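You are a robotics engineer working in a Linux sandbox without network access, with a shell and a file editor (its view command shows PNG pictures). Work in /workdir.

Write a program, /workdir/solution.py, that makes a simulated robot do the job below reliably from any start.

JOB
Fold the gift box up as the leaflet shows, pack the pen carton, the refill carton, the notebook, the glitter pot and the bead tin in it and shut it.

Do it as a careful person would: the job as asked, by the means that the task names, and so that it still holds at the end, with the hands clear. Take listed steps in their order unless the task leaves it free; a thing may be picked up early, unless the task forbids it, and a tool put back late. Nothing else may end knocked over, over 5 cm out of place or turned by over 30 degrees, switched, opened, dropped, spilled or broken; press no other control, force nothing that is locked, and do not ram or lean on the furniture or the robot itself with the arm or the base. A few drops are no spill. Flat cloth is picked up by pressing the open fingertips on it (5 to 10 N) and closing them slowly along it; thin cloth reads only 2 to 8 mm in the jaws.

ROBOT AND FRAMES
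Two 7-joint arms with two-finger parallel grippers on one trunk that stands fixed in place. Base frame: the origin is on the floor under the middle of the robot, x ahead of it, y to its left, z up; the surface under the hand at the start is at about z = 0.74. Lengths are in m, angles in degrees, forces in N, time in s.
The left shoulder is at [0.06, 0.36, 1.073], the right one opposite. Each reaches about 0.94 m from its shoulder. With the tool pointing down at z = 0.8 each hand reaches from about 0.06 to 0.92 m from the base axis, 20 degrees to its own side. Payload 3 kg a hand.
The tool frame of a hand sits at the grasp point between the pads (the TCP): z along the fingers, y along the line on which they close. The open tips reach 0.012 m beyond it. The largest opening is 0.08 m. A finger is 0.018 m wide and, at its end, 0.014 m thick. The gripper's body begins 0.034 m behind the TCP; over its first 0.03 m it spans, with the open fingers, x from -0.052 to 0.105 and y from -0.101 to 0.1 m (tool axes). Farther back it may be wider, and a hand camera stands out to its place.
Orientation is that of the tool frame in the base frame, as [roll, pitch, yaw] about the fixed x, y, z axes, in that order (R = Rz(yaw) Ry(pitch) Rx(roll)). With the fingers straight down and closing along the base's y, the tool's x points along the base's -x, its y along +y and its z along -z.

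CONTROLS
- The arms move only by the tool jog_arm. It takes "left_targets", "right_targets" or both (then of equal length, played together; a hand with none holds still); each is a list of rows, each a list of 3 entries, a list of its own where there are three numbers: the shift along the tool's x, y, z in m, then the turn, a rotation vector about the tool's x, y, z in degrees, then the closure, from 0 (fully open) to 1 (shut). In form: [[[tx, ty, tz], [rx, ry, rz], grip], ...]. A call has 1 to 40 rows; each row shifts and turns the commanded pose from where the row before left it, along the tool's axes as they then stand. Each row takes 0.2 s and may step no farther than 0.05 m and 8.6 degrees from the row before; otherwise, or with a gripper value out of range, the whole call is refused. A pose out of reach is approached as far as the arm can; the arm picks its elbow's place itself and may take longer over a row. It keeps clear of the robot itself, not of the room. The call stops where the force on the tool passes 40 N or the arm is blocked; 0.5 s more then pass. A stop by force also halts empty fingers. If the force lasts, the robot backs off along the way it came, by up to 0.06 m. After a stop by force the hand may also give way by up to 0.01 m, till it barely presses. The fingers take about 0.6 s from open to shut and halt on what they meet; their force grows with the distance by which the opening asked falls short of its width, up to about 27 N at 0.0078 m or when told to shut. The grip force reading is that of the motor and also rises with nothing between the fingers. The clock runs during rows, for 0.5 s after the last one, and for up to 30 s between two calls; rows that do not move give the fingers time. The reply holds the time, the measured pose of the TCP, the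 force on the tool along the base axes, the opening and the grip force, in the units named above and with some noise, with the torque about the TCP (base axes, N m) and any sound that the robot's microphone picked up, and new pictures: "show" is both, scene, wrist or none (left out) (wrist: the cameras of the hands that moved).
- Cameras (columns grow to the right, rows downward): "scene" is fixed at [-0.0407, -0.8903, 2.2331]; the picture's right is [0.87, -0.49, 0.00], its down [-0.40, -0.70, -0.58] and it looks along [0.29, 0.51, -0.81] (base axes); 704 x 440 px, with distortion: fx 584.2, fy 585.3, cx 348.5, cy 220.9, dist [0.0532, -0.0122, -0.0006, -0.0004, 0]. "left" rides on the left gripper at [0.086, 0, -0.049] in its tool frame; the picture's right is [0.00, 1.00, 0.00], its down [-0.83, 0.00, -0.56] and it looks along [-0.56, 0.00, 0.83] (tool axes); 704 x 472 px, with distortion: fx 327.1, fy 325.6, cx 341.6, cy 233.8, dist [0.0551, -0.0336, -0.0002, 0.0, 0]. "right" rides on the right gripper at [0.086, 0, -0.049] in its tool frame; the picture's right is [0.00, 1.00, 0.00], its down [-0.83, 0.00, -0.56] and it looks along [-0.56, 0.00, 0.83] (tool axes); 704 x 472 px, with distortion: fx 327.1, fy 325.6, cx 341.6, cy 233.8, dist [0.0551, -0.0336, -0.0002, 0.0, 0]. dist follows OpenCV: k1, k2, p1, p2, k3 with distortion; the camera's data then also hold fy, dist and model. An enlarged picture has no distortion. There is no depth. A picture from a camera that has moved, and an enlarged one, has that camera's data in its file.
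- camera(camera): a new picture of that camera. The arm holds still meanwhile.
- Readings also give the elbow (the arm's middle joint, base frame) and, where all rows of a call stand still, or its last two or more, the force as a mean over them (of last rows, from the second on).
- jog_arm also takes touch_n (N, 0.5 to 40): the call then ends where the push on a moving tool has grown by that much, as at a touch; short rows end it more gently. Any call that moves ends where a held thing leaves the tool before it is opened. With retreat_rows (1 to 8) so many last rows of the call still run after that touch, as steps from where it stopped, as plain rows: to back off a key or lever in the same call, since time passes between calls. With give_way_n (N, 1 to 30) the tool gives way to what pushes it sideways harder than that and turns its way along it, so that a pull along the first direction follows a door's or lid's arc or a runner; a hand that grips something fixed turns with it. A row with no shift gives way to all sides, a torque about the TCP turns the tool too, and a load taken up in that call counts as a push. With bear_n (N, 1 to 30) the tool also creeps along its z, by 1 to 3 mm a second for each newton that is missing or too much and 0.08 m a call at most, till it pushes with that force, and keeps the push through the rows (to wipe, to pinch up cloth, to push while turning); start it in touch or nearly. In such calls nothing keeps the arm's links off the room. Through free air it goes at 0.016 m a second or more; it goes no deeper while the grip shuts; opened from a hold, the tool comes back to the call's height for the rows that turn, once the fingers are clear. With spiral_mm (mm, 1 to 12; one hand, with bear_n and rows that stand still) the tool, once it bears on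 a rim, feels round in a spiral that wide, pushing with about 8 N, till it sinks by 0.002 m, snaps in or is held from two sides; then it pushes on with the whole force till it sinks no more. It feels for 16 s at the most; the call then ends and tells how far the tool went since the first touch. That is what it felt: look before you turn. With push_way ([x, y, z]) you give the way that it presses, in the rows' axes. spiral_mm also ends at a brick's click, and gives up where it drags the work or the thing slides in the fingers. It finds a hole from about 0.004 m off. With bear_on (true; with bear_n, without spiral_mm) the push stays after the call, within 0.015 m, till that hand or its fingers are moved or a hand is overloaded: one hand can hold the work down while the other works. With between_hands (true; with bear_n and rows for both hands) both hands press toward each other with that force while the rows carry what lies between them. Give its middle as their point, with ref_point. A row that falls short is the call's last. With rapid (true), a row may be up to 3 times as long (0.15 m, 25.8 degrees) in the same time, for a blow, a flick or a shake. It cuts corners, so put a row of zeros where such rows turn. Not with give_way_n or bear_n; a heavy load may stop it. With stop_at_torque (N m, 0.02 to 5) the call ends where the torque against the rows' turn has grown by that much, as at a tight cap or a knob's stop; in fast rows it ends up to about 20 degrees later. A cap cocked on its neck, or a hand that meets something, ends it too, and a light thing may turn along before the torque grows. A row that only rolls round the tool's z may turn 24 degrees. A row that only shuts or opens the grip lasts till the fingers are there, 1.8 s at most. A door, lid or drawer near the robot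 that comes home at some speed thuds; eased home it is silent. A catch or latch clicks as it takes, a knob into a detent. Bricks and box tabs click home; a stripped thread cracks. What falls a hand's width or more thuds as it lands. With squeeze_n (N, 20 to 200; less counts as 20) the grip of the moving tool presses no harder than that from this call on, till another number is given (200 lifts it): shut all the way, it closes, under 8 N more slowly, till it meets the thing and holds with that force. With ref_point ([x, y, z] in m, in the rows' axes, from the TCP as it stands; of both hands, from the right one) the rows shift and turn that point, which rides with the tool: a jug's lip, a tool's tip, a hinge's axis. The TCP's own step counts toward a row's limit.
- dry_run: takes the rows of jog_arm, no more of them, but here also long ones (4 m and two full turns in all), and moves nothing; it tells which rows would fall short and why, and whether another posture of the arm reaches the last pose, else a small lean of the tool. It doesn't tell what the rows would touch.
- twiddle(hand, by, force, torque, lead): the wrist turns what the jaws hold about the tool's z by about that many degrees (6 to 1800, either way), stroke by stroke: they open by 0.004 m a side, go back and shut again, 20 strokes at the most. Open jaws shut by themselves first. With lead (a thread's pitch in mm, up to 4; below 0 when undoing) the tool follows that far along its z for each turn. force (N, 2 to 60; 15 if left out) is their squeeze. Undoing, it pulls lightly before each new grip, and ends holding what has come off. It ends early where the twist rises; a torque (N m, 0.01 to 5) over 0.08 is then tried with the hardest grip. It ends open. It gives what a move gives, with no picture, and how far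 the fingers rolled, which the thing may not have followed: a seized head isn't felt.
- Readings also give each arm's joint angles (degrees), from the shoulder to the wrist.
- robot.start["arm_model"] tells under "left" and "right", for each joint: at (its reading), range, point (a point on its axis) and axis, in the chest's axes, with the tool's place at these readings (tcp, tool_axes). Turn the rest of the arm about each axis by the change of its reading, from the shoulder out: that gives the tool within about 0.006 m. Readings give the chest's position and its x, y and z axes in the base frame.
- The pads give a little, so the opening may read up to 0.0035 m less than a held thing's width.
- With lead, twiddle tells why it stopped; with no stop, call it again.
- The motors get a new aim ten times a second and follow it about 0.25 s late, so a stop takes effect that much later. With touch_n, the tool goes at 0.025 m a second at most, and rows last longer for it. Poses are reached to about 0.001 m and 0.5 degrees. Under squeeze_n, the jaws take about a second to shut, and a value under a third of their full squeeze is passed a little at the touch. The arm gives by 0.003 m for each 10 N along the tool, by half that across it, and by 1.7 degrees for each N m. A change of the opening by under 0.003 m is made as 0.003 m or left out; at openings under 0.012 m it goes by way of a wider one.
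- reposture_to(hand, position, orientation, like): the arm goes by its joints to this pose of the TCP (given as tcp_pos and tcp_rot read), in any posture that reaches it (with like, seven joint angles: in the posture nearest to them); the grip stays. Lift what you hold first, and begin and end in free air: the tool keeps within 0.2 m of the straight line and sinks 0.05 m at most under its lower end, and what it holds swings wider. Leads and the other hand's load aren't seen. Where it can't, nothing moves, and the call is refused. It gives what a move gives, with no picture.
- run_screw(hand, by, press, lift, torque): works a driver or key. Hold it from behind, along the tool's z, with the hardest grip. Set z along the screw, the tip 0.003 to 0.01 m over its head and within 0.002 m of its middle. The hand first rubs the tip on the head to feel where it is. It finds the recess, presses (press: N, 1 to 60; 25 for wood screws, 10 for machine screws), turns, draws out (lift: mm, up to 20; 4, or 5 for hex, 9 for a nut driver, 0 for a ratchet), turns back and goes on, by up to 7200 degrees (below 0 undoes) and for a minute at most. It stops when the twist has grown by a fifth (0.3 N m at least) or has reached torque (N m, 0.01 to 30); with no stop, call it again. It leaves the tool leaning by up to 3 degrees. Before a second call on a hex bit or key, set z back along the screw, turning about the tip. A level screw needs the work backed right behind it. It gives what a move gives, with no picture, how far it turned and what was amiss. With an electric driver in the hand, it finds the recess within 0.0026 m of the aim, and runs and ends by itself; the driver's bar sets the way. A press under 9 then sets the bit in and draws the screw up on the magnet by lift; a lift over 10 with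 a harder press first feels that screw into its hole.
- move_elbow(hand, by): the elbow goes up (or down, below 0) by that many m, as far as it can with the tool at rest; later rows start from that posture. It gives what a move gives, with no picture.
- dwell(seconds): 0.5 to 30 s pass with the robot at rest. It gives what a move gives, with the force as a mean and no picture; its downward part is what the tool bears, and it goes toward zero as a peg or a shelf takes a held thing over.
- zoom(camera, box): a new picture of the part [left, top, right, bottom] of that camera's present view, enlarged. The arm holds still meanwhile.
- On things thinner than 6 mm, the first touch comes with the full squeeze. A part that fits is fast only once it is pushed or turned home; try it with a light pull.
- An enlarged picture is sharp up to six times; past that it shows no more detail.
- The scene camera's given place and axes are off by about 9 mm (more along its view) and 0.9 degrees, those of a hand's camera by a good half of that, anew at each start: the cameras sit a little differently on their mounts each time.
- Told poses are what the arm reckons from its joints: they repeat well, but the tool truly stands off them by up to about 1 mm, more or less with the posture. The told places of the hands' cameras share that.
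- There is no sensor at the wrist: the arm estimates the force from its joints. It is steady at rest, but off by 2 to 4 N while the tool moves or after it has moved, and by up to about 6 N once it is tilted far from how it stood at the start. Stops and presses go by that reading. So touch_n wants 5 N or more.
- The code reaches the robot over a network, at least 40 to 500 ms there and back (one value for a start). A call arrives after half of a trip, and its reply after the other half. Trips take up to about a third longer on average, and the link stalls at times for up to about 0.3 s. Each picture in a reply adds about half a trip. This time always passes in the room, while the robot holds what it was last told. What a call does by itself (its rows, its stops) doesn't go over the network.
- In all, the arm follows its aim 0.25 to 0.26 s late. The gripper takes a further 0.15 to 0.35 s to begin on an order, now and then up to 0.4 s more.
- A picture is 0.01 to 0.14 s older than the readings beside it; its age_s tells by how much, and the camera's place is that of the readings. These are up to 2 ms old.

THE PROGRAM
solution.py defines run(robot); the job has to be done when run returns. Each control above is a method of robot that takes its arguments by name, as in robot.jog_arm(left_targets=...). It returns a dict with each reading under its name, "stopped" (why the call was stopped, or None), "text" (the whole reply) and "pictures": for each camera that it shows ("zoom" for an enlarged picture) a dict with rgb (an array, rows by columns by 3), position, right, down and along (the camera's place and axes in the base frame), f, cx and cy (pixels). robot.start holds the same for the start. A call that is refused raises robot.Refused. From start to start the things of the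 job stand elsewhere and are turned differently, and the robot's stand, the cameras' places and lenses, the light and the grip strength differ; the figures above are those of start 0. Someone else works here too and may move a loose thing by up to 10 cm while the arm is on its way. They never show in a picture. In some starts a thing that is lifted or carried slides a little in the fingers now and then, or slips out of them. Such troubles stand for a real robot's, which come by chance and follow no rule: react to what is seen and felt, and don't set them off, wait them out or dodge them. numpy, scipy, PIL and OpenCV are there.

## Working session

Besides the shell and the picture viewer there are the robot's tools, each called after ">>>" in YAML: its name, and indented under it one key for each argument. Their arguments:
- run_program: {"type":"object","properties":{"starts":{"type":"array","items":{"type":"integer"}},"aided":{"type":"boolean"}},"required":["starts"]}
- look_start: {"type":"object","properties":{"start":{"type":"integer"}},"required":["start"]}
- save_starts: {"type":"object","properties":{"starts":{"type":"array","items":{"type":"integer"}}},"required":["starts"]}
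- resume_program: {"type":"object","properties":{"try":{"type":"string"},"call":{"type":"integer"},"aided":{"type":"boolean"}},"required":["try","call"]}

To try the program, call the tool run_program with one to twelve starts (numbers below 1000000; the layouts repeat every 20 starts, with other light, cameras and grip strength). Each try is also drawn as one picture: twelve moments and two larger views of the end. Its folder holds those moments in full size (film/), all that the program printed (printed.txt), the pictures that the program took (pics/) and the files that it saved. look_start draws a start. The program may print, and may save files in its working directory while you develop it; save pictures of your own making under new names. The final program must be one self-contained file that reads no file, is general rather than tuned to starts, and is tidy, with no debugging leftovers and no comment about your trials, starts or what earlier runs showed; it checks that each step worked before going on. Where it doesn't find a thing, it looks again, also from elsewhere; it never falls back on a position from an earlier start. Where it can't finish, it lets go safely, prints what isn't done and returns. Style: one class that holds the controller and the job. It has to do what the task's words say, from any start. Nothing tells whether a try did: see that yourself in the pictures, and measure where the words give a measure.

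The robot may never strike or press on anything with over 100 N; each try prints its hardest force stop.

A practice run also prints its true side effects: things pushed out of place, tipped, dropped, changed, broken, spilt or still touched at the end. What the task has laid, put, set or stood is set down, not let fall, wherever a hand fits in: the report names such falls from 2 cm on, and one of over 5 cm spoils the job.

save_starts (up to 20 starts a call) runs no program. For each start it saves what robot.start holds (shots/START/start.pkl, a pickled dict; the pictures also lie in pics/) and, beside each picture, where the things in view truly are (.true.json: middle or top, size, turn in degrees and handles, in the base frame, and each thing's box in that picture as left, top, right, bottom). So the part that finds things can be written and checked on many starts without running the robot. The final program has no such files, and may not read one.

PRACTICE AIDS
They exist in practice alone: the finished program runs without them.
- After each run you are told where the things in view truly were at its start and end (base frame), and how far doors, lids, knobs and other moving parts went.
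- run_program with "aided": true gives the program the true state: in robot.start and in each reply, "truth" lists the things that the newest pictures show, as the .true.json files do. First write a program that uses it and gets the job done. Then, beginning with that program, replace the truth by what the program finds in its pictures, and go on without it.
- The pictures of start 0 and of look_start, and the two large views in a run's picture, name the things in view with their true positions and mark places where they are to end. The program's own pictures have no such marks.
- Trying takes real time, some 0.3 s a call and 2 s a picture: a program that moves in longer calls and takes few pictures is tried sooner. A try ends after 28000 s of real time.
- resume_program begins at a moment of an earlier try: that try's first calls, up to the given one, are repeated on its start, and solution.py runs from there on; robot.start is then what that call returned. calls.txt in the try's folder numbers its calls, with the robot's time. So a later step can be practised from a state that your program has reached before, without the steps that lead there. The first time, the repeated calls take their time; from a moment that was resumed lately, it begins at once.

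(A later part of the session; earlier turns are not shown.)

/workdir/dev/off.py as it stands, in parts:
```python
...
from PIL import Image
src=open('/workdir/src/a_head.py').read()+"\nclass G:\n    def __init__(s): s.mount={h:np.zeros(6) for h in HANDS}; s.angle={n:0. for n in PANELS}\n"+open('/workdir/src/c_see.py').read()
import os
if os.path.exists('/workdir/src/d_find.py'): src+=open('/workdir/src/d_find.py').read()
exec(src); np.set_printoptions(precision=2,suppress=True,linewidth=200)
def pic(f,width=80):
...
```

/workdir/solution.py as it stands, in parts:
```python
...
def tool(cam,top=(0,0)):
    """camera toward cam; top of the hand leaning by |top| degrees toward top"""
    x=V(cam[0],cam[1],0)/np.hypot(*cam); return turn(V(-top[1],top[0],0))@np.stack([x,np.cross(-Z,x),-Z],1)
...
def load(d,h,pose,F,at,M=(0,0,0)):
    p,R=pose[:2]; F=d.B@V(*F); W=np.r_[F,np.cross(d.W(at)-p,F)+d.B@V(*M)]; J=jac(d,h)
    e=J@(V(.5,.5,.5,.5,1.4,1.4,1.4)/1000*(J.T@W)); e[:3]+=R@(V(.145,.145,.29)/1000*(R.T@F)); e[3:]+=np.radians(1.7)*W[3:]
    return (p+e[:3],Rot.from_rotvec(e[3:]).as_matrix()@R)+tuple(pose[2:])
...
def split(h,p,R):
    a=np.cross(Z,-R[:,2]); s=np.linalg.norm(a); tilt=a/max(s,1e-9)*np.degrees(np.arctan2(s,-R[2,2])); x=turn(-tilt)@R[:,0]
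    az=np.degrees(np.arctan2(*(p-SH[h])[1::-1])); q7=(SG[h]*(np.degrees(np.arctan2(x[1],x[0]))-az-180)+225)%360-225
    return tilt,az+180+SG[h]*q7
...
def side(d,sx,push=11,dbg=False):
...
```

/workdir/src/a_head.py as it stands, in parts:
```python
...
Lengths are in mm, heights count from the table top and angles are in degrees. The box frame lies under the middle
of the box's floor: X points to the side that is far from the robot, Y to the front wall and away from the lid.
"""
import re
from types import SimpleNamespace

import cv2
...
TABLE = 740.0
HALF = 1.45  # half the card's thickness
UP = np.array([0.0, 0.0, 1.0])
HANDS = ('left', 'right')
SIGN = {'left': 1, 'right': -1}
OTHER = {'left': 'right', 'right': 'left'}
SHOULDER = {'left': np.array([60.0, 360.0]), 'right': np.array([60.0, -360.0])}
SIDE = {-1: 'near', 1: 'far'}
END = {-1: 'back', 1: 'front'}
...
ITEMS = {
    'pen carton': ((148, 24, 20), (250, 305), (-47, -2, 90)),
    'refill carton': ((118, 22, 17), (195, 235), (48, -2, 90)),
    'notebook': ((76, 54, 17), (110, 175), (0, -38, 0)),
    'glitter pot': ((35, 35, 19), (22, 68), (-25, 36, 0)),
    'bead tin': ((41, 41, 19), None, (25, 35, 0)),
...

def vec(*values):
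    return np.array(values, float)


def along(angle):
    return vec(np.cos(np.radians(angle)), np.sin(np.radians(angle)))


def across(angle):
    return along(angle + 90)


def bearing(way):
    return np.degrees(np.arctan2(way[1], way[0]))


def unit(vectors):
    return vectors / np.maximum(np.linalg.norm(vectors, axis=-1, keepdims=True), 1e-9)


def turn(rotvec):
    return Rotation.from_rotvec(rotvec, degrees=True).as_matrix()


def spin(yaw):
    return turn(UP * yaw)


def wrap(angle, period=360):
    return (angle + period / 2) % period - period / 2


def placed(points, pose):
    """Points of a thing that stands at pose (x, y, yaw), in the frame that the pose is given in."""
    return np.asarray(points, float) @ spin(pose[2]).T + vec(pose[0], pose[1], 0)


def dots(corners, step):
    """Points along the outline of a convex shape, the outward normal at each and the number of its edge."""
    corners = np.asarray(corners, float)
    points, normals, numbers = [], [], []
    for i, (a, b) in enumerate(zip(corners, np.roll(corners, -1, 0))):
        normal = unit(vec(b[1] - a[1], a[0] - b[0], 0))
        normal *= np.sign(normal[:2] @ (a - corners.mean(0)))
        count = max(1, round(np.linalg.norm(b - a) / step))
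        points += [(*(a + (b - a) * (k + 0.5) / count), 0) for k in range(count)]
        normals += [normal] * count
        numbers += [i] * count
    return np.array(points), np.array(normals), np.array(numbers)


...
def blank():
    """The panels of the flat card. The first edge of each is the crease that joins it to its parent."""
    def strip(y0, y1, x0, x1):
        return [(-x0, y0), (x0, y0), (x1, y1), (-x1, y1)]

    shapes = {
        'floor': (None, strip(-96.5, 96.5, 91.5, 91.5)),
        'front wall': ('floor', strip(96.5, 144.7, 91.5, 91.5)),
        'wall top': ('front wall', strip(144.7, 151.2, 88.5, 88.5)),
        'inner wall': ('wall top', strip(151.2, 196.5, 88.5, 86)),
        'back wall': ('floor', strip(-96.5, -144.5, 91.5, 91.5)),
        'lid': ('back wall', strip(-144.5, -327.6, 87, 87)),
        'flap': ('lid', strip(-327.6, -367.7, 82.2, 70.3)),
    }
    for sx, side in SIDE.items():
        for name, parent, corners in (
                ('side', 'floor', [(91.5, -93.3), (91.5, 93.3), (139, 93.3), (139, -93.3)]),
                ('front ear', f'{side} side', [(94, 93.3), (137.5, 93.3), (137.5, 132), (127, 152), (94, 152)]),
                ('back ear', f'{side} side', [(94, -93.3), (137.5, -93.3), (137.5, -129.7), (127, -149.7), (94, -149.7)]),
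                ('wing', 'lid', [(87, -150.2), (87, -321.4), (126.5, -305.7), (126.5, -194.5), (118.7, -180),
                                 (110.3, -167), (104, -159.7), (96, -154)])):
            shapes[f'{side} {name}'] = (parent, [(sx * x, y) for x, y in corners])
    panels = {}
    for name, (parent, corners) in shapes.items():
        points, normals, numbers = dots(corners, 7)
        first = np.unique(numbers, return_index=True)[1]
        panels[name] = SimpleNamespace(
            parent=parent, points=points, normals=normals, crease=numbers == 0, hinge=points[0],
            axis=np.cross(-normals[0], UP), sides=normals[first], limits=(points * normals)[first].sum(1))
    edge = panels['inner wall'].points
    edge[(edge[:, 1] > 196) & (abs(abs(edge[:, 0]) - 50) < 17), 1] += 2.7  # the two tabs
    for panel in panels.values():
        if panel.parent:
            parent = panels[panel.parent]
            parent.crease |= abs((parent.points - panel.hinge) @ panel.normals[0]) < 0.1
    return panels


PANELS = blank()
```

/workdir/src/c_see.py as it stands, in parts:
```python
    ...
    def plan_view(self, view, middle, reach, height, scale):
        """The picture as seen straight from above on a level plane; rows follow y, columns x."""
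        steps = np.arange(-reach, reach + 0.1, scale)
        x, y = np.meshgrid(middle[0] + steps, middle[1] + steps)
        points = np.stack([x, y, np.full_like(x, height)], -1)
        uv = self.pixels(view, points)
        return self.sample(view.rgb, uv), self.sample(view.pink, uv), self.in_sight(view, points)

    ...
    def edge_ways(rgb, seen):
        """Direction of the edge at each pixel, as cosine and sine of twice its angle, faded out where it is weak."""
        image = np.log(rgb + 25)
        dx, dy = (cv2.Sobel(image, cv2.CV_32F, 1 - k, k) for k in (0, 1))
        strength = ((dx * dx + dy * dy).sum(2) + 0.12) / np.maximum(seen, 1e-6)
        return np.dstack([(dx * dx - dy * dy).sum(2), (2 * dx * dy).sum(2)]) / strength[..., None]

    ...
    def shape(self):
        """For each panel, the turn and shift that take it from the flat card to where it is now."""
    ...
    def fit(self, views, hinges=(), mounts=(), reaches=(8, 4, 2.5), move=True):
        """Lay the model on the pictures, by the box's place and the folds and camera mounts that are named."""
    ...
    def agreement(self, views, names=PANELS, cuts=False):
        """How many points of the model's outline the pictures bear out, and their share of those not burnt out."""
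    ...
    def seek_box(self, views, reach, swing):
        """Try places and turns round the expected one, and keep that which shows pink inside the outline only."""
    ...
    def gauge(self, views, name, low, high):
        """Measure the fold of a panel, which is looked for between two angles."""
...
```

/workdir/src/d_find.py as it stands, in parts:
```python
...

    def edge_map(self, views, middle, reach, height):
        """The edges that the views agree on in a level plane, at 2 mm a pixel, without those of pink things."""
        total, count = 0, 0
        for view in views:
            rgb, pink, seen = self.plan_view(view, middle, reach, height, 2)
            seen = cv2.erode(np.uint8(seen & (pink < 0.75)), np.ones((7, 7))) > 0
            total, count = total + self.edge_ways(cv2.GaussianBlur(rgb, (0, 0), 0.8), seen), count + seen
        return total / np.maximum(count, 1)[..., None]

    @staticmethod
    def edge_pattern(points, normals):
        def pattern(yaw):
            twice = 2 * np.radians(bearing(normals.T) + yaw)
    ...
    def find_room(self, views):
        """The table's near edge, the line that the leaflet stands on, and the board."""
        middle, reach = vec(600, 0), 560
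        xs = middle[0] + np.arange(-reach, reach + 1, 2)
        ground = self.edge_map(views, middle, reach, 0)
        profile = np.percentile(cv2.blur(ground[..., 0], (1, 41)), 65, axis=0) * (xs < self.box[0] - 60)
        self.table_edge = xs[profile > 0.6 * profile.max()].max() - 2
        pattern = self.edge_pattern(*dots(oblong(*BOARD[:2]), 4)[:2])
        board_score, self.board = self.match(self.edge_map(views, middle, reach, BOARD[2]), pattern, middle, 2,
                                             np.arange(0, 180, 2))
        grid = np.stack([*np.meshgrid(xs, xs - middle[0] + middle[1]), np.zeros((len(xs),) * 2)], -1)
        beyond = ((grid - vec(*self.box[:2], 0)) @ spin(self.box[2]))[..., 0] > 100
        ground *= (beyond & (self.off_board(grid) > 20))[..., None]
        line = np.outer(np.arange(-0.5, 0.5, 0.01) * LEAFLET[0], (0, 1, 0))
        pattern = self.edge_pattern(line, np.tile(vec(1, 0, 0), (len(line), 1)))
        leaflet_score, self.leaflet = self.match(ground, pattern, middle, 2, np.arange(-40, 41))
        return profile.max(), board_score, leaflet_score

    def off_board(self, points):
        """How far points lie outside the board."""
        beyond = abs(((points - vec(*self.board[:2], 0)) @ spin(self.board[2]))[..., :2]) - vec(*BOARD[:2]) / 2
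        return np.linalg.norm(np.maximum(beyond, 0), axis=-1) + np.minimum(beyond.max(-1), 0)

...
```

View /workdir/tmp/m.png

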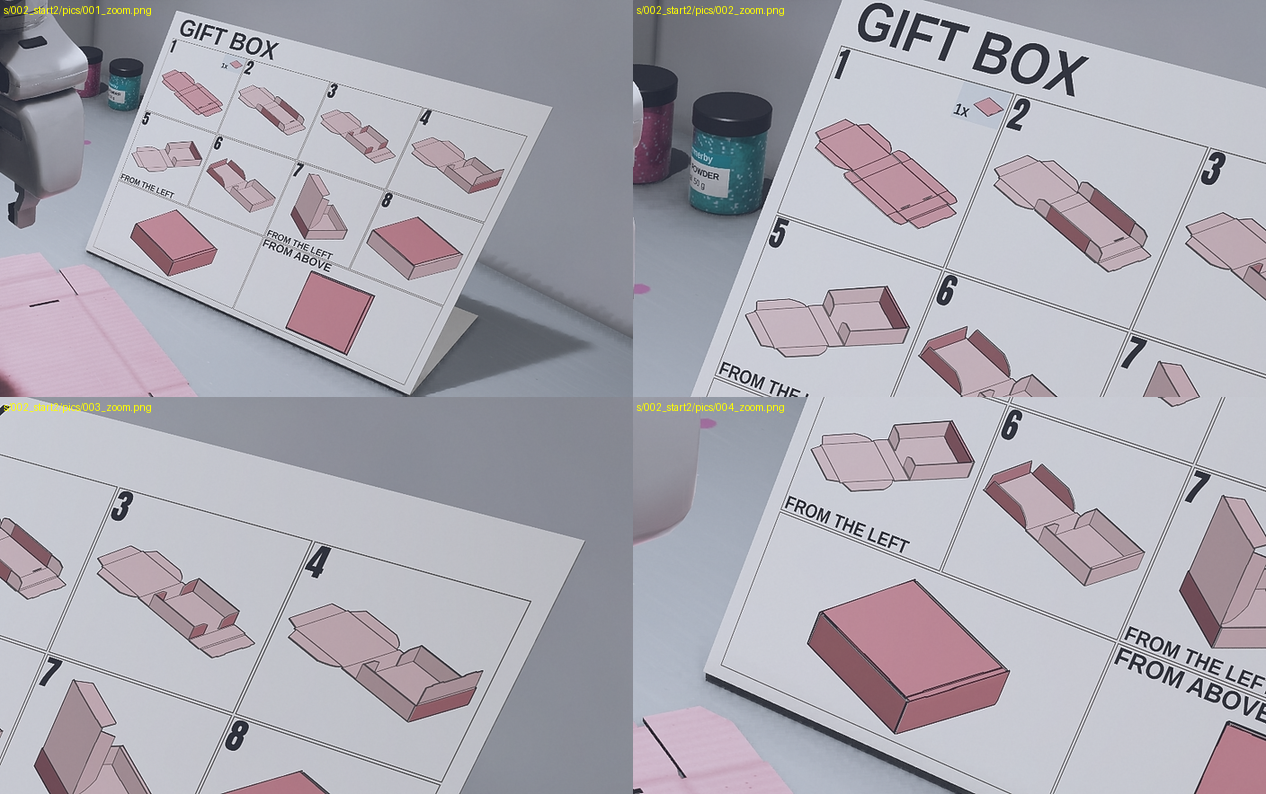

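```bash
cd /workdir; python3 - <<'EOF'
s=open('src/a_head.py').read()
s=s.replace("import re\nfrom types import SimpleNamespace\n","from collections import namedtuple\nfrom functools import partial\nfrom types import SimpleNamespace\n")
s=s.replace("UP = np.array([0.0, 0.0, 1.0])\n","UP = np.array([0.0, 0.0, 1.0])\nTIPS = (0, 0, 12)  # the finger tips in the tool frame\n")
s=s.replace("strip(151.2, 196.5, 88.5, 86)","strip(151.2, 197.4, 88.5, 86)").replace("strip(-327.6, -367.7, 82.2, 70.3)","strip(-327.6, -366.8, 82.2, 70.3)")
s=s.replace("(137.5, 132), (127, 152), (94, 152)","(137.5, 132.9), (127, 152.9), (94, 152.9)").replace("(137.5, -129.7), (127, -149.7), (94, -149.7)","(137.5, -128.8), (127, -148.8), (94, -148.8)")
s=s.replace("""[(87, -150.2), (87, -321.4), (126.5, -305.7), (126.5, -194.5), (118.7, -180),
                                 (110.3, -167), (104, -159.7), (96, -154)]""","""[(87, -149.3), (87, -320.5), (126.5, -304.8), (126.5, -193.6), (118.7, -179.1),
                                 (110.3, -166.1), (104, -158.8), (96, -153.1)]""")
s=s.replace("edge[:, 1] > 196)","edge[:, 1] > 197)")
s=s.replace("""

def vec(*values):""","""
# What each stage needs, in the box frame: places that the wrists go to, points that have to be before the leaflet,
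# points that have to be off the board and points that have to be on the table.
Room = namedtuple('Room', 'left right before off on')
FLOOR = [(-80, -85), (-80, 85)]
ROOM = {
    'tray': Room([(22, 140), (-16, 66), (0, 70), (0, 300)], [(102, -66), (0, -70), (-85, -170)],
                 [(205, -130), (205, 0), (165, 200), (145, -310)],
                 [(-145, 160), (145, 160), (-110, 245), (110, 245), (0, 290)], FLOOR + [(0, -170)]),
    'far wing': Room([(10, -97), (-16, -131)], [(86, -290), (15, -290)], [(190, -340), (190, -240), (110, 100)],
                     [(-100, 105), (100, 105)], FLOOR + [(-60, -290)]),
    'near wing': Room([(-10, -97), (16, -131)], [(-86, -290), (0, -345), (0, -410)], [(110, -330), (110, 100)],
                      [(-100, 105), (100, 105)], FLOOR + [(-140, -300), (-20, -375)]),
    'lid': Room([(48, 0), (0, -38), (0, 230)], [(0, -330), (0, -440), (0, -100)], [(165, -50), (165, 50), (110, -330)],
                [(-100, 105), (100, 105), (0, 170)], FLOOR),
}

Pose = namedtuple('Pose', 'position axes opening')
Pad = namedtuple('Pad', 'hand crease outward camera')


class Failed(Exception):
    \"\"\"A move was stopped, or a step did not work.\"\"\"


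def vec(*values):""",1)
s=s.replace("""def dots(corners, step):""","""def tool(camera, lean=(0, 0)):
    \"\"\"Axes of a hand that points down, its camera to one side and its top leaning by so many degrees to X and Y.\"\"\"
    x = unit(vec(*camera[:2], 0))
    return turn(vec(-lean[1], lean[0], 0)) @ np.stack([x, np.cross(-UP, x), -UP], 1)


def on_card(*links, off=-HALF):
    \"\"\"The end of a chain of panels (length, fold), on its outer face: outward from the first crease, and height.\"\"\"
    point, angle = vec(0, HALF), 0
    for length, fold in links:
        angle += fold
        point = point + length * along(angle)
    return point + off * across(angle)


def dots(corners, step):""",1)
open('src/a_head.py','w').write(s)

s=open('src/d_find.py').read()
a=s.index("    def edge_map"); b=s.index("    @staticmethod\n    def edge_pattern")
s=s[:a]+'''    def edge_map(self, views, middle, reach, height):
        """The edges that the views agree on in a level plane, at 2 mm a pixel. Those of pink things count less."""
        total, count = 0, 0
        for view in views:
            rgb, pink, seen = self.plan_view(view, middle, reach, height, 2)
            seen = cv2.erode(np.uint8(seen), np.ones((7, 7))) > 0
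            weight = 1 - 0.4 * cv2.dilate(np.float32(pink > 0.75), np.ones((7, 7)))
            total = total + self.edge_ways(cv2.GaussianBlur(rgb, (0, 0), 0.8), seen) * weight[..., None]
            count = count + seen
        return total / np.maximum(count, 1)[..., None]

'''+s[b:]
s=s.replace("""        beyond = ((grid - vec(*self.box[:2], 0)) @ spin(self.box[2]))[..., 0] > 100
        ground *= (beyond & (self.off_board(grid) > 20))[..., None]
""","""        beyond = self.in_box(grid)[..., 0]
        ground *= ((beyond > 100) & (beyond < 480) & (self.off_board(grid) > 20))[..., None]
""")
open('src/d_find.py','w').write(s)
EOF
cat > src/b_move.py <<'EOF'


class GiftBox:
    """Drives the two arms, keeps track of the card and its folds, and does the job."""

    def __init__(self, robot):
        self.robot, self.now = robot, dict(robot.start)
        self.aim = {hand: Pose(*self.measured(hand), min(self.width(hand), 80)) for hand in HANDS}
        self.mount = {hand: np.zeros(6) for hand in HANDS}
        self.angle = dict.fromkeys(PANELS, 0.0)
        self.box = vec(500, -130, 0)
        self.board = self.leaflet = self.table_edge = self.held = None

    # ---------------------------------------------------------------- readings

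    def call(self, control, **arguments):
        try:
            reply = getattr(self.robot, control)(**arguments)
        except self.robot.Refused as refusal:
            raise Failed(f'{control} was refused: {refusal}') from refusal
        self.now.update(reply)
        return reply

    def measured(self, hand):
        axes = Rotation.from_euler('xyz', self.now[f'{hand}_tcp_rot'], degrees=True).as_matrix()
        return 1000 * vec(*self.now[f'{hand}_tcp_pos']) - TABLE * UP, axes

    def width(self, hand):
        return 1000 * self.now[f'{hand}_width']

    def force(self, hand):
        return vec(*self.now[f'{hand}_wrist_force']) @ spin(self.box[2])

    def in_box(self, points):
        return (points - vec(*self.box[:2], 0)) @ spin(self.box[2])

    def place_of(self, hand, point=TIPS):
        position, axes = self.measured(hand)
        return self.in_box(position + axes @ point)

    def jacobian(self, hand):
        model = self.robot.start['arm_model'][hand]
        points, axes = np.array([*model['point'], model['tcp']]), np.array(model['axis'])
        for i, change in enumerate(np.subtract(self.now[f'{hand}_joint angles'], model['at'])):
            rotation = turn(axes[i] * change)
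            points[i + 1:] = (points[i + 1:] - points[i]) @ rotation.T + points[i]
            axes[i + 1:] = axes[i + 1:] @ rotation.T
        return np.vstack([np.cross(axes, points[7] - points[:7]).T, axes.T])

    # ---------------------------------------------------------------- moving

    def pose(self, hand, place, axes, point=TIPS, opening=None, push=None):
        """The pose that brings a point of the tool to a place in the box frame, allowing for the give under a push."""
        axes = spin(self.box[2]) @ axes
        position = placed(place, self.box) - axes @ point
        if push is not None:
            force, jacobian = spin(self.box[2]) @ push, self.jacobian(hand)
            torque = np.cross(axes @ point, force) / 1000
            give = jacobian @ (vec(0.5, 0.5, 0.5, 0.5, 1.4, 1.4, 1.4) * (np.r_[force, torque] @ jacobian))
            position = position + give[:3] + axes @ (vec(0.145, 0.145, 0.29) * (force @ axes))
            axes = turn(np.degrees(give[3:] / 1000) + 1.7 * torque) @ axes
        return Pose(position, axes, opening)

    def rows(self, hand, way, speed, rate):
        """Rows for jog_arm that lead through the poses of a way, at so many mm and degrees a second at the most."""
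        rows = []
        for position, axes, opening in way:
            start = self.aim[hand]
            rotvec = Rotation.from_matrix(start.axes.T @ axes).as_rotvec(degrees=True)
            seconds = max(np.linalg.norm(position - start.position) / speed, np.linalg.norm(rotvec) / rate)
            count = max(1, int(np.ceil(seconds / 0.2 - 1e-6)))
            self.aim[hand] = Pose(position, axes, start.opening if opening is None else opening)
            grip = float(np.clip(1 - self.aim[hand].opening / 80, 0, 1))
            for k in range(count):
                shift = (position - start.position) @ start.axes @ turn(rotvec * k / count) / count / 1000
                rows.append([shift.tolist(), (rotvec / count).tolist(), grip])
        return rows

    def move(self, hand, way, speed=200, rate=40, other_way=None, **options):
        """Move a hand, or both. Gives the text of the reply."""
        ways = {hand: way, OTHER[hand]: other_way} if other_way else {hand: way}
        rows = {hand: self.rows(hand, way, speed, rate) for hand, way in ways.items()}
        count = max(map(len, rows.values()))
        for mine in rows.values():
            mine += [[[0, 0, 0], [0, 0, 0], mine[-1][2]]] * (count - len(mine))
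        for first in range(0, count, 40):
            reply = self.call('jog_arm', **{f'{h}_targets': rows[h][first:first + 40] for h in rows}, **options)
            short = 'out of reach' in reply['text']
            if reply['stopped'] or short:
                for moved in rows:
                    self.aim[moved] = Pose(*self.measured(moved), self.aim[moved].opening)
                raise Failed(reply['stopped'] or f'a pose of the {hand} hand is out of reach')
        return reply['text']

    def shifted(self, hand, shift, opening=None):
        return Pose(self.aim[hand].position + shift, self.aim[hand].axes, opening)

    @staticmethod
    def wrist_turn(hand, position, axes):
        """The tool's tilt, and the bearing of its camera, counted on the way round that the last joint can go."""
        pivot = np.cross(UP, -axes[:, 2])
        tilt = unit(pivot) * np.degrees(np.arctan2(np.linalg.norm(pivot), -axes[2, 2]))
        middle = bearing(position[:2] - SHOULDER[hand]) + 180 - 45 * SIGN[hand]
        return tilt, middle + wrap(bearing(turn(-tilt) @ axes[:, 0]) - middle)

    def travel(self, hand, goal, height=95, speed=250):
        """Go up to a height, across, and down to a pose in free air."""
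        start = self.aim[hand]
        (tilt0, yaw0), (tilt1, yaw1) = (self.wrist_turn(hand, *pose[:2]) for pose in (start, goal))
        top0, top1 = (vec(*pose.position[:2], max(pose.position[2], height)) for pose in (start, goal))
        count = 1 + int(max(np.linalg.norm(top1 - top0) / (0.18 * speed),
                            np.hypot(yaw1 - yaw0, np.linalg.norm(tilt1 - tilt0)) / 8))
        way = [Pose(top0, start.axes, None)]
        for k in [*np.arange(1, count + 1) / count, 1]:
            axes = turn(tilt0 + k * (tilt1 - tilt0)) @ tool(along(yaw0 + k * (yaw1 - yaw0)))
            way.append(Pose(top0 + k * (top1 - top0), axes, goal.opening))
        for above in (60, 45, 30, 15, 0):
            if above <= top1[2] - goal.position[2]:
                way.append(goal._replace(position=goal.position + above * UP))
        self.move(hand, way, speed, 42)

    def settle(self, hand):
        """In free air, take the measured pose for the commanded one where a stop has set them apart."""
        position, axes = self.measured(hand)
        aim = self.aim[hand]
        if np.linalg.norm(position - aim.position) > 2.5 or np.linalg.norm(axes - aim.axes) > 0.035:
            self.aim[hand] = Pose(position, axes, aim.opening)

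    def wait(self, seconds):
        self.call('dwell', seconds=seconds)

    def rest(self, hand, y=190, z=110):
        """Hover beside the tray, with the camera on it."""
        sign = SIGN[hand]
        self.travel(hand, self.pose(hand, (0, sign * y, z), tool((0, sign), (0, 10 * sign)), opening=80))

    def park(self, hand):
        self.travel(hand, Pose(vec(520, 30 * SIGN[hand] ** 2 - 100 + 370 * SIGN[hand], 300), tool((-1, 0)), None), 200)

    def hold(self, hand, spot, lean=0, push=31, height=95):
        """Press the card on the table with the open finger tips, after a last look from just above it."""
        if self.held == (hand, spot):
            return
        self.let_go()
        axes, point = tool((0, SIGN[hand]), (0, lean * SIGN[hand])), (9 * (lean > 0), 0, 12)

        def at(z, force=0):
            return self.pose(hand, (*spot, z), axes, point, 80, -force * UP)

        for _ in range(3):
            self.travel(hand, at(25), height)
            if self.look() < 8:
                break
        idle = self.force(hand)[2]
        self.held = hand, spot
        self.move(hand, [at(12)], 60)
        self.move(hand, [at(3.2), at(3.2, 0.8 * push)], 20)
        self.move(hand, [at(3.2, 1.8 * push - (self.force(hand)[2] - idle))], 20)
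        if self.force(hand)[2] - idle < 0.6 * push:
            raise Failed('the hand does not bear on the card')

    def let_go(self):
        if self.held:
            hand, self.held = self.held[0], None
            position, axes = self.measured(hand)
            self.move(hand, [Pose(position + 10 * UP, axes, None)], 30)

    def at(self, pad, spot, push=None, opening=80, x=0, y=None, lean=0, pitch=0, yaw=0):
        """The pose that brings the tip of the outer pad to a spot (outward from a crease, height), pushing so hard.

        x and y name another point of the tips, toward the camera and outward. lean tilts the top of the hand outward,
        pitch lowers the camera and yaw brings it inward.
        """
        outward, camera = vec(*pad.outward, 0), vec(*pad.camera, 0)
        axes = turn(np.cross(outward, camera) * yaw) @ turn(np.cross(UP, camera) * pitch) @ tool(camera, outward * lean)
        place = vec(*pad.crease, spot[1]) + outward * spot[0] + camera * x
        push = None if push is None else outward * push[0] + UP * push[1]
        return self.pose(pad.hand, place, axes, self.pad_point(pad, x, opening / 2 if y is None else y), opening, push)

    @staticmethod
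    def pad_point(pad, x, y):
        return vec(x, y * np.sign(tool(pad.camera)[:2, 1] @ pad.outward), TIPS[2])

    def pad_spot(self, pad, x, y):
        place = self.place_of(pad.hand, self.pad_point(pad, x, y))
        return vec((place[:2] - pad.crease) @ pad.outward, place[2])
EOF
sed -i 's/vec(520, 30 \* SIGN\[hand\] \*\* 2 - 100 + 370 \* SIGN\[hand\], 300)/vec(500, 370 * SIGN[hand] - 70, 300)/' src/b_move.py
cat > src/e_job.py <<'EOF'

    # ---------------------------------------------------------------- keeping track

    def look(self, hinges=()):
        """Find the box anew with both cameras. Gives how far it was from where it was thought to be."""
        return self.locate([self.view(hand) for hand in HANDS], hinges)

    def locate(self, views, hinges=()):
        before, angles = self.box, dict(self.angle)
        self.fit(views, hinges)
        count, share = self.agreement(views)
        if share < 0.6 and not self.held:
            near = self.box, self.angle
            self.box, self.angle = before, angles
            self.seek_box(views, 120, 30)
            self.fit(views, hinges, reaches=(14, 8, 4, 2.5))
            if self.agreement(views)[0] < 1.3 * count + 10:
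                self.box, self.angle = near
        return np.linalg.norm((self.box - before) * (1, 1, 4))

    def measure(self, **ranges):
        """Measure the folds of the named panels, each within a range."""
        views = [self.view(hand) for hand in HANDS]
        for name, (low, high) in ranges.items():
            self.gauge(views, name, low, high)
        self.locate(views, list(ranges))

    def overview(self):
        """Pictures from high above the table, with both cameras looking straight down."""
        axes, ways = tool((-1, 0)) @ turn((0, 34.2, 0)), []
        for hand, camera in zip(HANDS, (vec(470, 250, 460), vec(470, -170, 510))):
            position = self.aim[hand].position
            ways.append([self.shifted(hand, UP * max(0, 300 - position[2])),
                         Pose(vec(min(position[0], 550), position[1], 380), self.aim[hand].axes, None),
                         Pose(camera - axes @ (86, 0, -49), axes, 80)])
        self.move('left', ways[0], 240, other_way=ways[1])
        return [self.view(hand) for hand in HANDS]

    def survey(self):
        """Find the flat card, learn from it how the cameras sit, and find what stands round it."""
        above = self.overview()
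        self.seek_box(above, 220, 45)
        self.fit(above, reaches=(14, 8, 5))
        if self.agreement(above)[0] < 40:
            raise Failed('the card is not to be seen')
        self.park('left')
        close = []
        for hand, middle in (('right', -120), ('left', 50)):
            for joint, y, z in ((85, 80, 110), (0, 0, 200), (-85, -80, 110)):
                position = placed((0, middle + y, z + 12), self.box)
                camera = along(bearing(position[:2] - SHOULDER[hand]) + 180 + SIGN[hand] * joint)
                self.travel(hand, Pose(position, tool(camera), 80), 120)
                close.append(self.view(hand))
            self.park(hand) if hand == 'right' else self.rest(hand)
        self.fit(above + close, mounts=HANDS, reaches=(14, 8, 4, 2.5, 2.5))
        if min(self.agreement([view])[1] for view in above + close) < 0.5:
            raise Failed('the pictures do not agree on where the card is')
        self.find_room(above + close)
        self.rest('right')

    # ---------------------------------------------------------------- making room

    def lack(self, stage, boxes, spare):
        """By how much each place of the box falls short of the room that a stage needs, with some to spare."""
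        def spread(points):
            points = np.array(points, float)
            x, y = along(boxes[:, 2]).T[:, None], across(boxes[:, 2]).T[:, None]
            flat = boxes[:, None, :2] + points[:, :1] * x + points[:, 1:] * y
            return np.dstack([flat, np.zeros(flat.shape[:2])])

        room = ROOM[stage]
        margins = [((self.leaflet - spread(room.before))[..., :2] @ along(self.leaflet[2])),
                   self.off_board(spread(room.off)), spread(room.on)[..., 0] - self.table_edge,
                   3 * (5 - boxes[:, 2:]), 3 * (boxes[:, 2:] + 30)]
        for hand, points in zip(HANDS, room):
            radius = np.linalg.norm(spread(points)[..., :2] - SHOULDER[hand], axis=2)
            margins += [radius - 320, 770 - radius]
        return np.linalg.norm(np.maximum(spare - np.hstack(margins), 0), axis=1)

    def best_place(self, stage):
        """The nearest place that suits a stage and, as far as may be, those after it."""
        steps = np.arange(-200, 201, 10)
        boxes = np.stack(np.meshgrid(self.box[0] + steps, self.box[1] + steps, np.arange(-30, 11, 2.5)), -1)
        boxes = boxes.reshape(-1, 3)
        later = list(ROOM)[list(ROOM).index(stage) + 1:]
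        cost = self.lack(stage, boxes, 0) + 0.3 * self.lack(stage, boxes, 20)
        cost += 0.04 * sum(self.lack(name, boxes, 10) for name in later)
        return boxes[np.argmin(cost + 0.02 * np.linalg.norm((boxes - self.box) * (1, 1, 2), axis=1))]

    def make_room(self, stage):
        """Where a stage lacks room, slide the box to a better place by its near side."""
        goal = self.best_place(stage)
        here, there = self.lack(stage, np.array([self.box, goal]), 0)
        if here < there + 3:
            return
        self.let_go()
        self.rest('left')
        self.rest('right', 260, 130)
        self.look()

        def pinch(opening, z=24):
            return self.pose('left', (-92, 20, z), tool((0, 1)), opening=opening)

        self.travel('left', pinch(34))
        self.move('left', [pinch(0)] * 4)
        if self.width('left') < 1:
            self.move('left', [pinch(34)] * 2 + [pinch(34, 90)])
            raise Failed('the side is not between the fingers')
        self.box = goal
        self.move('left', [pinch(0)], 50, 12)
        self.move('left', [pinch(24)] * 3 + [pinch(24, 90)], 100)
        self.rest('left')
        self.rest('right')
        self.look()

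    # ---------------------------------------------------------------- folding

    def pry(self, name, pad, length, peak, opening=80):
        """Lift a panel off the table by friction: press a pad against its edge, rock it up and carry the edge on."""
        hand, push, rock = pad.hand, 11, 16
        heel = partial(self.at, pad, opening=opening, lean=2.1, x=-8.5, yaw=-5)
        toe = partial(heel, x=8.5, yaw=5, pitch=rock)
        self.travel(hand, heel((length + 3, 9)))
        self.look()
        self.move(hand, [heel((length + 3, 7))], 15)
        idle = self.force(hand)
        self.move(hand, [heel((length + 3, 0.6)), heel((length + 3, 0.4), (0, -5))], 15)
        ground = self.pad_spot(pad, -8.5, opening / 2)[1] - 0.1
        self.move(hand, [heel((length + 3, ground), (0, -1)), heel((length, ground), (0, -1)),
                         heel((length, ground), (-0.7 * push, -2))], 10)
        edge = self.pad_spot(pad, -8.5, opening / 2)[0] + 0.04 * (self.force(hand) - idle)[:2] @ pad.outward
        way = [heel((edge, ground), (-push, -1))]
        for pitch in range(2, rock + 1, 2):
            rise = 17 * along(pitch)[1] + 0.4
            way.append(heel((edge - rise ** 2 / 2 / length, ground + rise), (-push, rise / 6), pitch=pitch))
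        self.move(hand, way, 20, 12)
        self.move(hand, [heel((edge - 0.3, ground + rise), (-push, 0.8), pitch=rock, yaw=0),
                         toe((edge - 0.3, ground + 0.4), (-push, 0.8))], rate=20)

        def arc(angle, out=0):
            return on_card((edge + out, angle)) - (0, rise - ground - 0.4)

        self.move(hand, [toe(arc(a), (-0.85 * push, min(a / 8, 2.5))) for a in np.arange(430 / length, peak + 1, 3)], 30)
        rest = 0.6 * (peak - 14)
        way = [toe(arc(peak + k * (rest - peak)), (-push * (1 - k), 0)) for k in (0.25, 0.5, 0.75, 1)]
        self.move(hand, way + [toe(arc(rest, 5)), toe((edge + 5, 40))], 50)
        self.measure(**{name: (0, rest + 10)})

    def sweep(self, name, at, hand, length, peak, stiffening=0, overhang=0):
        """Push a panel that stands off the table over to peak, let the crease set, and let the panel spring back."""
        start = self.angle[name]
        edge = on_card((length, start))
        gap, lever = edge[1] - max(6.2, edge[1] - 9), length - 10

        def torque(angle):
            return min(12 * (angle - start), 190) + stiffening * max(0, angle - 134)

        self.travel(hand, at((edge[0] + 4, min(edge[1] - gap, lever))), 40 + edge[1])
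        way = []
        for angle in np.arange(start, 88, 5):
            out, top = on_card((length, angle))
            z, push = min(top - gap, lever), torque(angle) / length / (along(angle) @ (0.35, 1))
            way.append(at((out - overhang * max(top - z, 0) * (angle < 75), z), (-push, 0.35 * push * (angle < 65))))
        way += [at(on_card((lever, a)), torque(a) / lever * across(a), over=True) for a in [*range(92, peak - 3, 6), peak]]
        self.move(hand, way, 50)
        self.wait(5)
        out = on_card((length, min(0.6 * (peak - 14), 88)))[0] + 5
        way = [at(on_card((lever, a)), over=True) for a in range(peak - 10, 90, -10)]
        self.move(hand, way + [at((out, lever)), at((out, 66))], 100)
        self.measure(**{name: (20, 110)})

    def stand_up(self, name, pad, length, holds, peak, least, stiffening=0):
        """Fold a side or a wing upright while the other hand holds the card."""
        def at(spot, push=None, over=False):
            return self.at(pad, spot, push, x=8.5 * over, pitch=16)

        for _ in range(9):
            flat = self.angle[name] < 7
            self.hold(OTHER[pad.hand], *holds[not flat], height=25 if self.held else 95)
            if flat:
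                self.pry(name, pad, length, 22 + 670 / length)
            else:
                self.sweep(name, at, pad.hand, length, peak, stiffening)
                peak += 2
            if self.angle[name] >= least:
                return
        raise Failed(f'the {name} does not stand up')

    def fold_side(self, sx):
        hand = 'right' if sx > 0 else 'left'
        y = SIGN[hand]
        if sx > 0:
            self.make_room('tray')
        pad = Pad(hand, (91.5 * sx, 66 * y), (sx, 0), (0, y))
        self.stand_up(f'{SIDE[sx]} side', pad, 47.5, (((22 * sx, -68 * y), 19), ((-16 * sx, -66 * y), 0)), 148, 76, 16)
        self.rest(hand)
        self.let_go()
        self.rest(OTHER[hand])

    def turn_ear(self, hand, sx, sy):
        """Sweep an ear into the tray with the outer finger."""
        name = f'{SIDE[sx]} {END[sy]} ear'
        rise, inward = vec(sx * along(86)[0], 0, along(86)[1]), vec(-sx * along(86)[1], 0, along(86)[0])
        root, end, axes = vec(91.5 * sx, 93.3 * sy, HALF), vec(0, sy, 0), tool((0, sy), (0, 12 * sy))
        corners = np.array([(x, np.sign(axes[0, 1] * sx) * (25 + y), -z) for x in (-9, 9)
                            for y, z in ((0, 0), (0, 16), (14, 0), (22, 32))]) @ axes.T
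        way = []
        for angle in [*range(-36, 160, 12), 160]:
            cos, sin = along(angle)
            face, tips = sin * end - cos * inward, root + 20 * rise + 38 * (cos * end + sin * inward)
            tips, level = vec(tips[0] - 32 * sx, tips[1], 15), unit(face * (1, 1, 0))
            tips += level * (HALF - ((tips + corners - root) @ face).min()) / (level @ face)
            way.append(self.pose(hand, tips, axes, opening=50))
        self.travel(hand, way[max(0, int(self.angle[name] // 12))], 75)
        self.move(hand, way[max(0, int(self.angle[name] // 12)):], 80)
        if sy < 0:
            self.wait(4)
        self.move(hand, way[-2:7:-1] + [way[8]._replace(position=way[8].position + 48 * UP)], 120)
        self.angle[name] = 97 if sy < 0 else 79

    def fold_ears(self, sy):
        hand = 'left' if sy > 0 else 'right'
        self.hold(OTHER[hand], (0, -70 * sy), push=18)
        names = {sx: f'{SIDE[sx]} {END[sy]} ear' for sx in SIDE}
        for sx in SIDE:
            self.turn_ear(hand, sx, sy)
        if sy > 0:
            for sx in SIDE:
                at = partial(self.at, Pad(hand, (91.5 * sx, 66), (sx, 0), (0, 1)), pitch=10)
                self.travel(hand, at((24, 36)), 75)
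                self.move(hand, [at((1.5, 36), (-3, 0)), at((24, 36)), at((24, 62))], 50)
        self.rest(hand)
        self.measure(**{name: (-10, 130) for name in names.values()})
        if sy < 0:
            self.let_go()
            self.rest(OTHER[hand])

    def roll_front(self):
        """Raise the front wall, roll the inner wall over the ears and press its tabs into the floor."""
        pad = Pad('left', (0, 96.5), (0, 1), (-1, 0))
        self.hold('right', (0, -74), height=25)
        for _ in range(7):
            if self.angle['front wall'] < 8:
                self.pry('front wall', pad, 100.9, 57)
        if self.angle['front wall'] < 8:
            raise Failed('the front wall does not come off the table')

        def inner(wall, curl, length=45.3, off=-HALF):
            return on_card((48.2, wall), (6.5, 0.55 * curl), (length, 0.45 * curl), off=off)

        start = self.angle['front wall']
        back = partial(self.at, pad, opening=48, y=-38)
        self.travel('left', back(inner(start, 0) + (9, -12)), 60)
        way = [back(inner(wall, (wall - start) / 5) + (3, -12)) for wall in np.arange(start, 56, 6)]
        way += [back(inner(wall, 14, length), (-2, 0)) for wall, length in ((62, 32), (70, 31), (78, 30), (85, 30))]
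        self.move('left', way, 80)
        self.wait(4)
        self.move('left', [back(inner(wall, 4, 32)) for wall in (75, 65, 55, 47)] + [back((85, 80))], 80)
        self.angle.update({'wall top': 1.4, 'inner wall': 1.4})
        self.measure(**{'front wall': (30, 60)})

        start = self.angle['front wall']
        tip = partial(self.at, pad, opening=48, y=-31)
        self.move('left', [tip((85, 100), lean=20), tip(inner(start, 2.6, 53, 0), lean=28)], 80)
        self.move('left', [tip(inner(start, 2.6, off=0), lean=28),
                           tip(inner(start + 2, 8, off=0), -9 * along(55), lean=28)], 20)
        self.move('left', [tip(inner(wall, curl, off=0), -push * along(way), lean=lean) for wall, curl, lean, push, way in (
            (start + 4, 13, 28, 9, 56), (60, 20, 27, 8, 57), (65, 30, 23, 7, 64), (70, 40, 19, 6, 70))], 40)
        self.move('left', [tip(inner(wall, curl), -5 * along(way), lean=lean) for wall, curl, lean, way in (
            (75, 50, 14, 76), (80, 60, 9, 81), (84, 70, 4, 85), (86, 80, 0, 88))], 40)
        corner = partial(self.at, pad, push=(0, -6), opening=48, y=-24)
        self.move('left', [corner(spot) for spot in ((-38, 55), (-37, 49), (-35.5, 43))], 40)
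        self.move('left', [corner(spot, y=-half, opening=40) for spot, half in (
            ((-35, 42), 24), ((-34.5, 41), 22), ((-34, 40), 20), ((-33, 32), 20))], 40)
        jaws = partial(self.at, pad, y=0)
        self.move('left', [jaws((-10, 26), opening=32), jaws((-7, 18), opening=24)], 40)
        self.latch(jaws)

    def latch(self, jaws):
        for _ in range(3):
            way = [jaws((-8, z), opening=0) for z in (18, 18, 19, 19, 21, 21, 23, 23, 25, 25, 27, 27, 27)]
            self.move('left', way + [jaws((-4, 24), opening=0)] * 2 + [jaws((-3, 24), opening=0)] * 2, 20)
            text = self.move('left', [jaws((-3, z), opening=0) for z in (22, 18, 14, 10, 6, 2, -2)], 10)
            self.move('left', [jaws((-3, 6), opening=0)], 20)
            if 'click' in text:
                break
            self.move('left', [jaws((-3, 12), opening=20)] * 3 + [jaws((-6, 18), opening=20)], 20)
        self.move('left', [jaws((-3, 10), opening=30)] * 3 + [jaws((-3, 70), opening=30)], 100)
        self.angle.update({'front wall': 89.5, 'wall top': 81, 'inner wall': 98})
        self.angle.update({f'{side} {part}': 89.5 for side in SIDE.values() for part in ('side', 'front ear')})
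        self.rest('left')
        self.let_go()
        self.rest('right')
        self.measure(**{'front wall': (40, 96)})
        if self.angle['front wall'] < 80:
            raise Failed('the tabs of the inner wall do not hold')

    def fold_wing(self, sx):
        self.make_room(f'{SIDE[sx]} wing')
        if not self.held:
            self.rest('right', 330, 90)
        pad = Pad('right', (87 * sx, -290), (sx, 0), (0, -1))
        self.stand_up(f'{SIDE[sx]} wing', pad, 39.5, (((10 * sx, -168), 19), ((-16 * sx, -168), 10)), 153, 86)

    def fold_flap(self):
        """Crease the flap only so far that it stays springy: its rub on the inner wall keeps the lid down."""
        def at(spot, push=(0, 0), over=False):
            return self.pose('right', (0, -327.6 - spot[0], spot[1]), tool((0, -1), (0, -14)), (-9, 0, 12), 50,
                             vec(0, -push[0], push[1]))

        self.hold('left', (0, -180), 10, height=25 if self.held else 95)
        for _ in range(9):
            if self.angle['flap'] < 7:
                self.pry('flap', Pad('right', (0, -327.6), (0, -1), (-1, 0)), 39.4, 44, 50)
            elif self.angle['flap'] < 55:
                self.sweep('flap', at, 'right', 39.4, 112, overhang=0.25)
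        if self.angle['flap'] < 55:
            raise Failed('the flap does not stand up')

    def raise_lid(self):
        """Crease the back wall and the lid, and leave the lid leaning open."""
        pad, flap = Pad('right', (0, -96.5), (0, -1), (-1, 0)), self.angle['flap']
        self.let_go()
        self.hold('left', (0, 50), push=18)

        def pinch(total, opening, above=0):
            fold = min(total / 2, 22)
            spot = on_card((48, total - fold), (183.1, fold), (22 + above, flap), off=0)
            return self.at(pad, spot, opening=opening, y=0, lean=90 - total - flap)

        self.travel('right', pinch(0, 30))
        self.move('right', [pinch(0, 0)] * 4)
        if self.width('right') < 1:
            self.move('right', [pinch(0, 30)] * 2 + [pinch(0, 30, 40)])
            raise Failed('the flap is not between the fingers')
        self.move('right', [pinch(total, 0) for total in range(4, 49, 4)], 100)
        self.wait(3)
        self.move('right', [pinch(total, 0) for total in (40, 32, 24, 18)] + [pinch(18, 40)] * 3 + [pinch(18, 40, 40)], 100)

        def push(wall, fold, force=0):
            lean, total = np.interp(wall, (8, 50, 90), (10, 35, 40)), wall + fold
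            spot, point = on_card((48, wall), (165, fold)), (-9, 0, 12)
            if total + lean < 90:
                spot, point = on_card((48, wall), (184, fold), off=-1), (-9, 0, -6)
            way = force * across(total)
            return self.pose('right', (0, -96.5 - spot[0], spot[1]), tool((0, -1), (0, -lean)), point, 60,
                             vec(0, -way[0], way[1]))

        first = push(6, 6)
        self.travel('right', first._replace(position=first.position - 15 * spin(self.box[2])[:, 1]), 130)
        self.move('right', [push(wall, min(wall, 22), 1) for wall in range(6, 87, 4)], 100)
        self.wait(4)
        self.move('right', [push(wall, np.interp(wall, (45, 85), (5, 20))) for wall in range(80, 30, -6)], 100)
        self.move('right', [self.shifted('right', spin(self.box[2]) @ (0, -40, 0))])
        self.angle['lid'] = 8
        self.let_go()
        self.rest('left')
        self.measure(**{'back wall': (0, 60)})
        if self.angle['back wall'] < 25:
            raise Failed('the lid does not stay up')
EOF
cat > src/g_shut.py <<'EOF'

    # ---------------------------------------------------------------- shutting

    def on_lid(self, wall, fold, length, lean, force=0, above=0):
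        """The right hand, leaning back, with its front finger on the lid so far from the lid's crease."""
        axes, total = tool((-1, 0), (0, -lean)), wall + fold
        spot, y, z = on_card((48, wall), (length, fold), off=-HALF - above), 54 if total + lean < 180 else 40, 12
        if total + lean < 104:
            spot, y, z = on_card((48, wall), (184, fold), off=-1), 54 + (183 - length) / 4, length - 171
        way = force * across(total)
        return self.pose('right', (0, -96.5 - spot[0], spot[1]), axes, (0, y * np.sign(axes[1, 1]), z), 80,
                         vec(0, -way[0], way[1]))

    def astride(self, fold, force=0, gap=0.3, above=0):
        """The right hand with one finger on the lid and the other behind the back wall, as a stop for the box."""
        lengths = np.arange(40, 100, 0.1)
        spans = np.array([on_card((48, 90), (length, fold)) - (HALF + gap, 38) for length in lengths])
        best = np.argmin(abs(np.linalg.norm(spans, axis=1) - 80))
        return self.on_lid(90, fold, lengths[best], bearing(spans[best] * (-1, 1)), force, above)

    def on_flap(self, fold, flap, length, force=0, off=0):
        spot, way = on_card((48, 90), (183.1, fold), (length, flap), off=-HALF - off), force * across(90 + fold + flap)
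        return self.pose('left', (0, -96.5 - spot[0], spot[1]), tool((0, 1), (0, 40)), (-9, 0, 12), 50,
                         vec(0, -way[0], way[1]))

    def shut(self):
        """Swing the lid down, tuck its flap in behind the front wall and press it home."""
        def on_wall(z, y=97, force=0):
            return self.pose('left', (0, y, z), tool((0, 1), (0, 40)), (9, 0, 12), 50, -force * UP)

        self.rest('left')
        self.measure(**{'back wall': (20, 95)})
        self.travel('left', on_wall(60), 120)
        self.move('left', [on_wall(51), on_wall(51, force=14)], 20)
        wall, fold, flap = (self.angle[name] for name in ('back wall', 'lid', 'flap'))
        first = self.on_lid(wall, fold, 171, 20)
        self.travel('right', first._replace(position=first.position - 20 * spin(self.box[2])[:, 1]), 210)
        way = [self.on_lid(a, np.interp(a, (wall, wall + 15), (fold, 20)), 171, np.interp(a, (wall, 60), (20, 35)))
               for a in np.arange(wall, 88, 4)]
        self.move('right', way + [self.on_lid(90, a, 171, 35) for a in (24, 28)], 100)
        self.move('right', [self.on_lid(90, a, np.interp(a, (28, 50), (171, 90)), 35, 1) for a in range(30, 51, 4)], 80)
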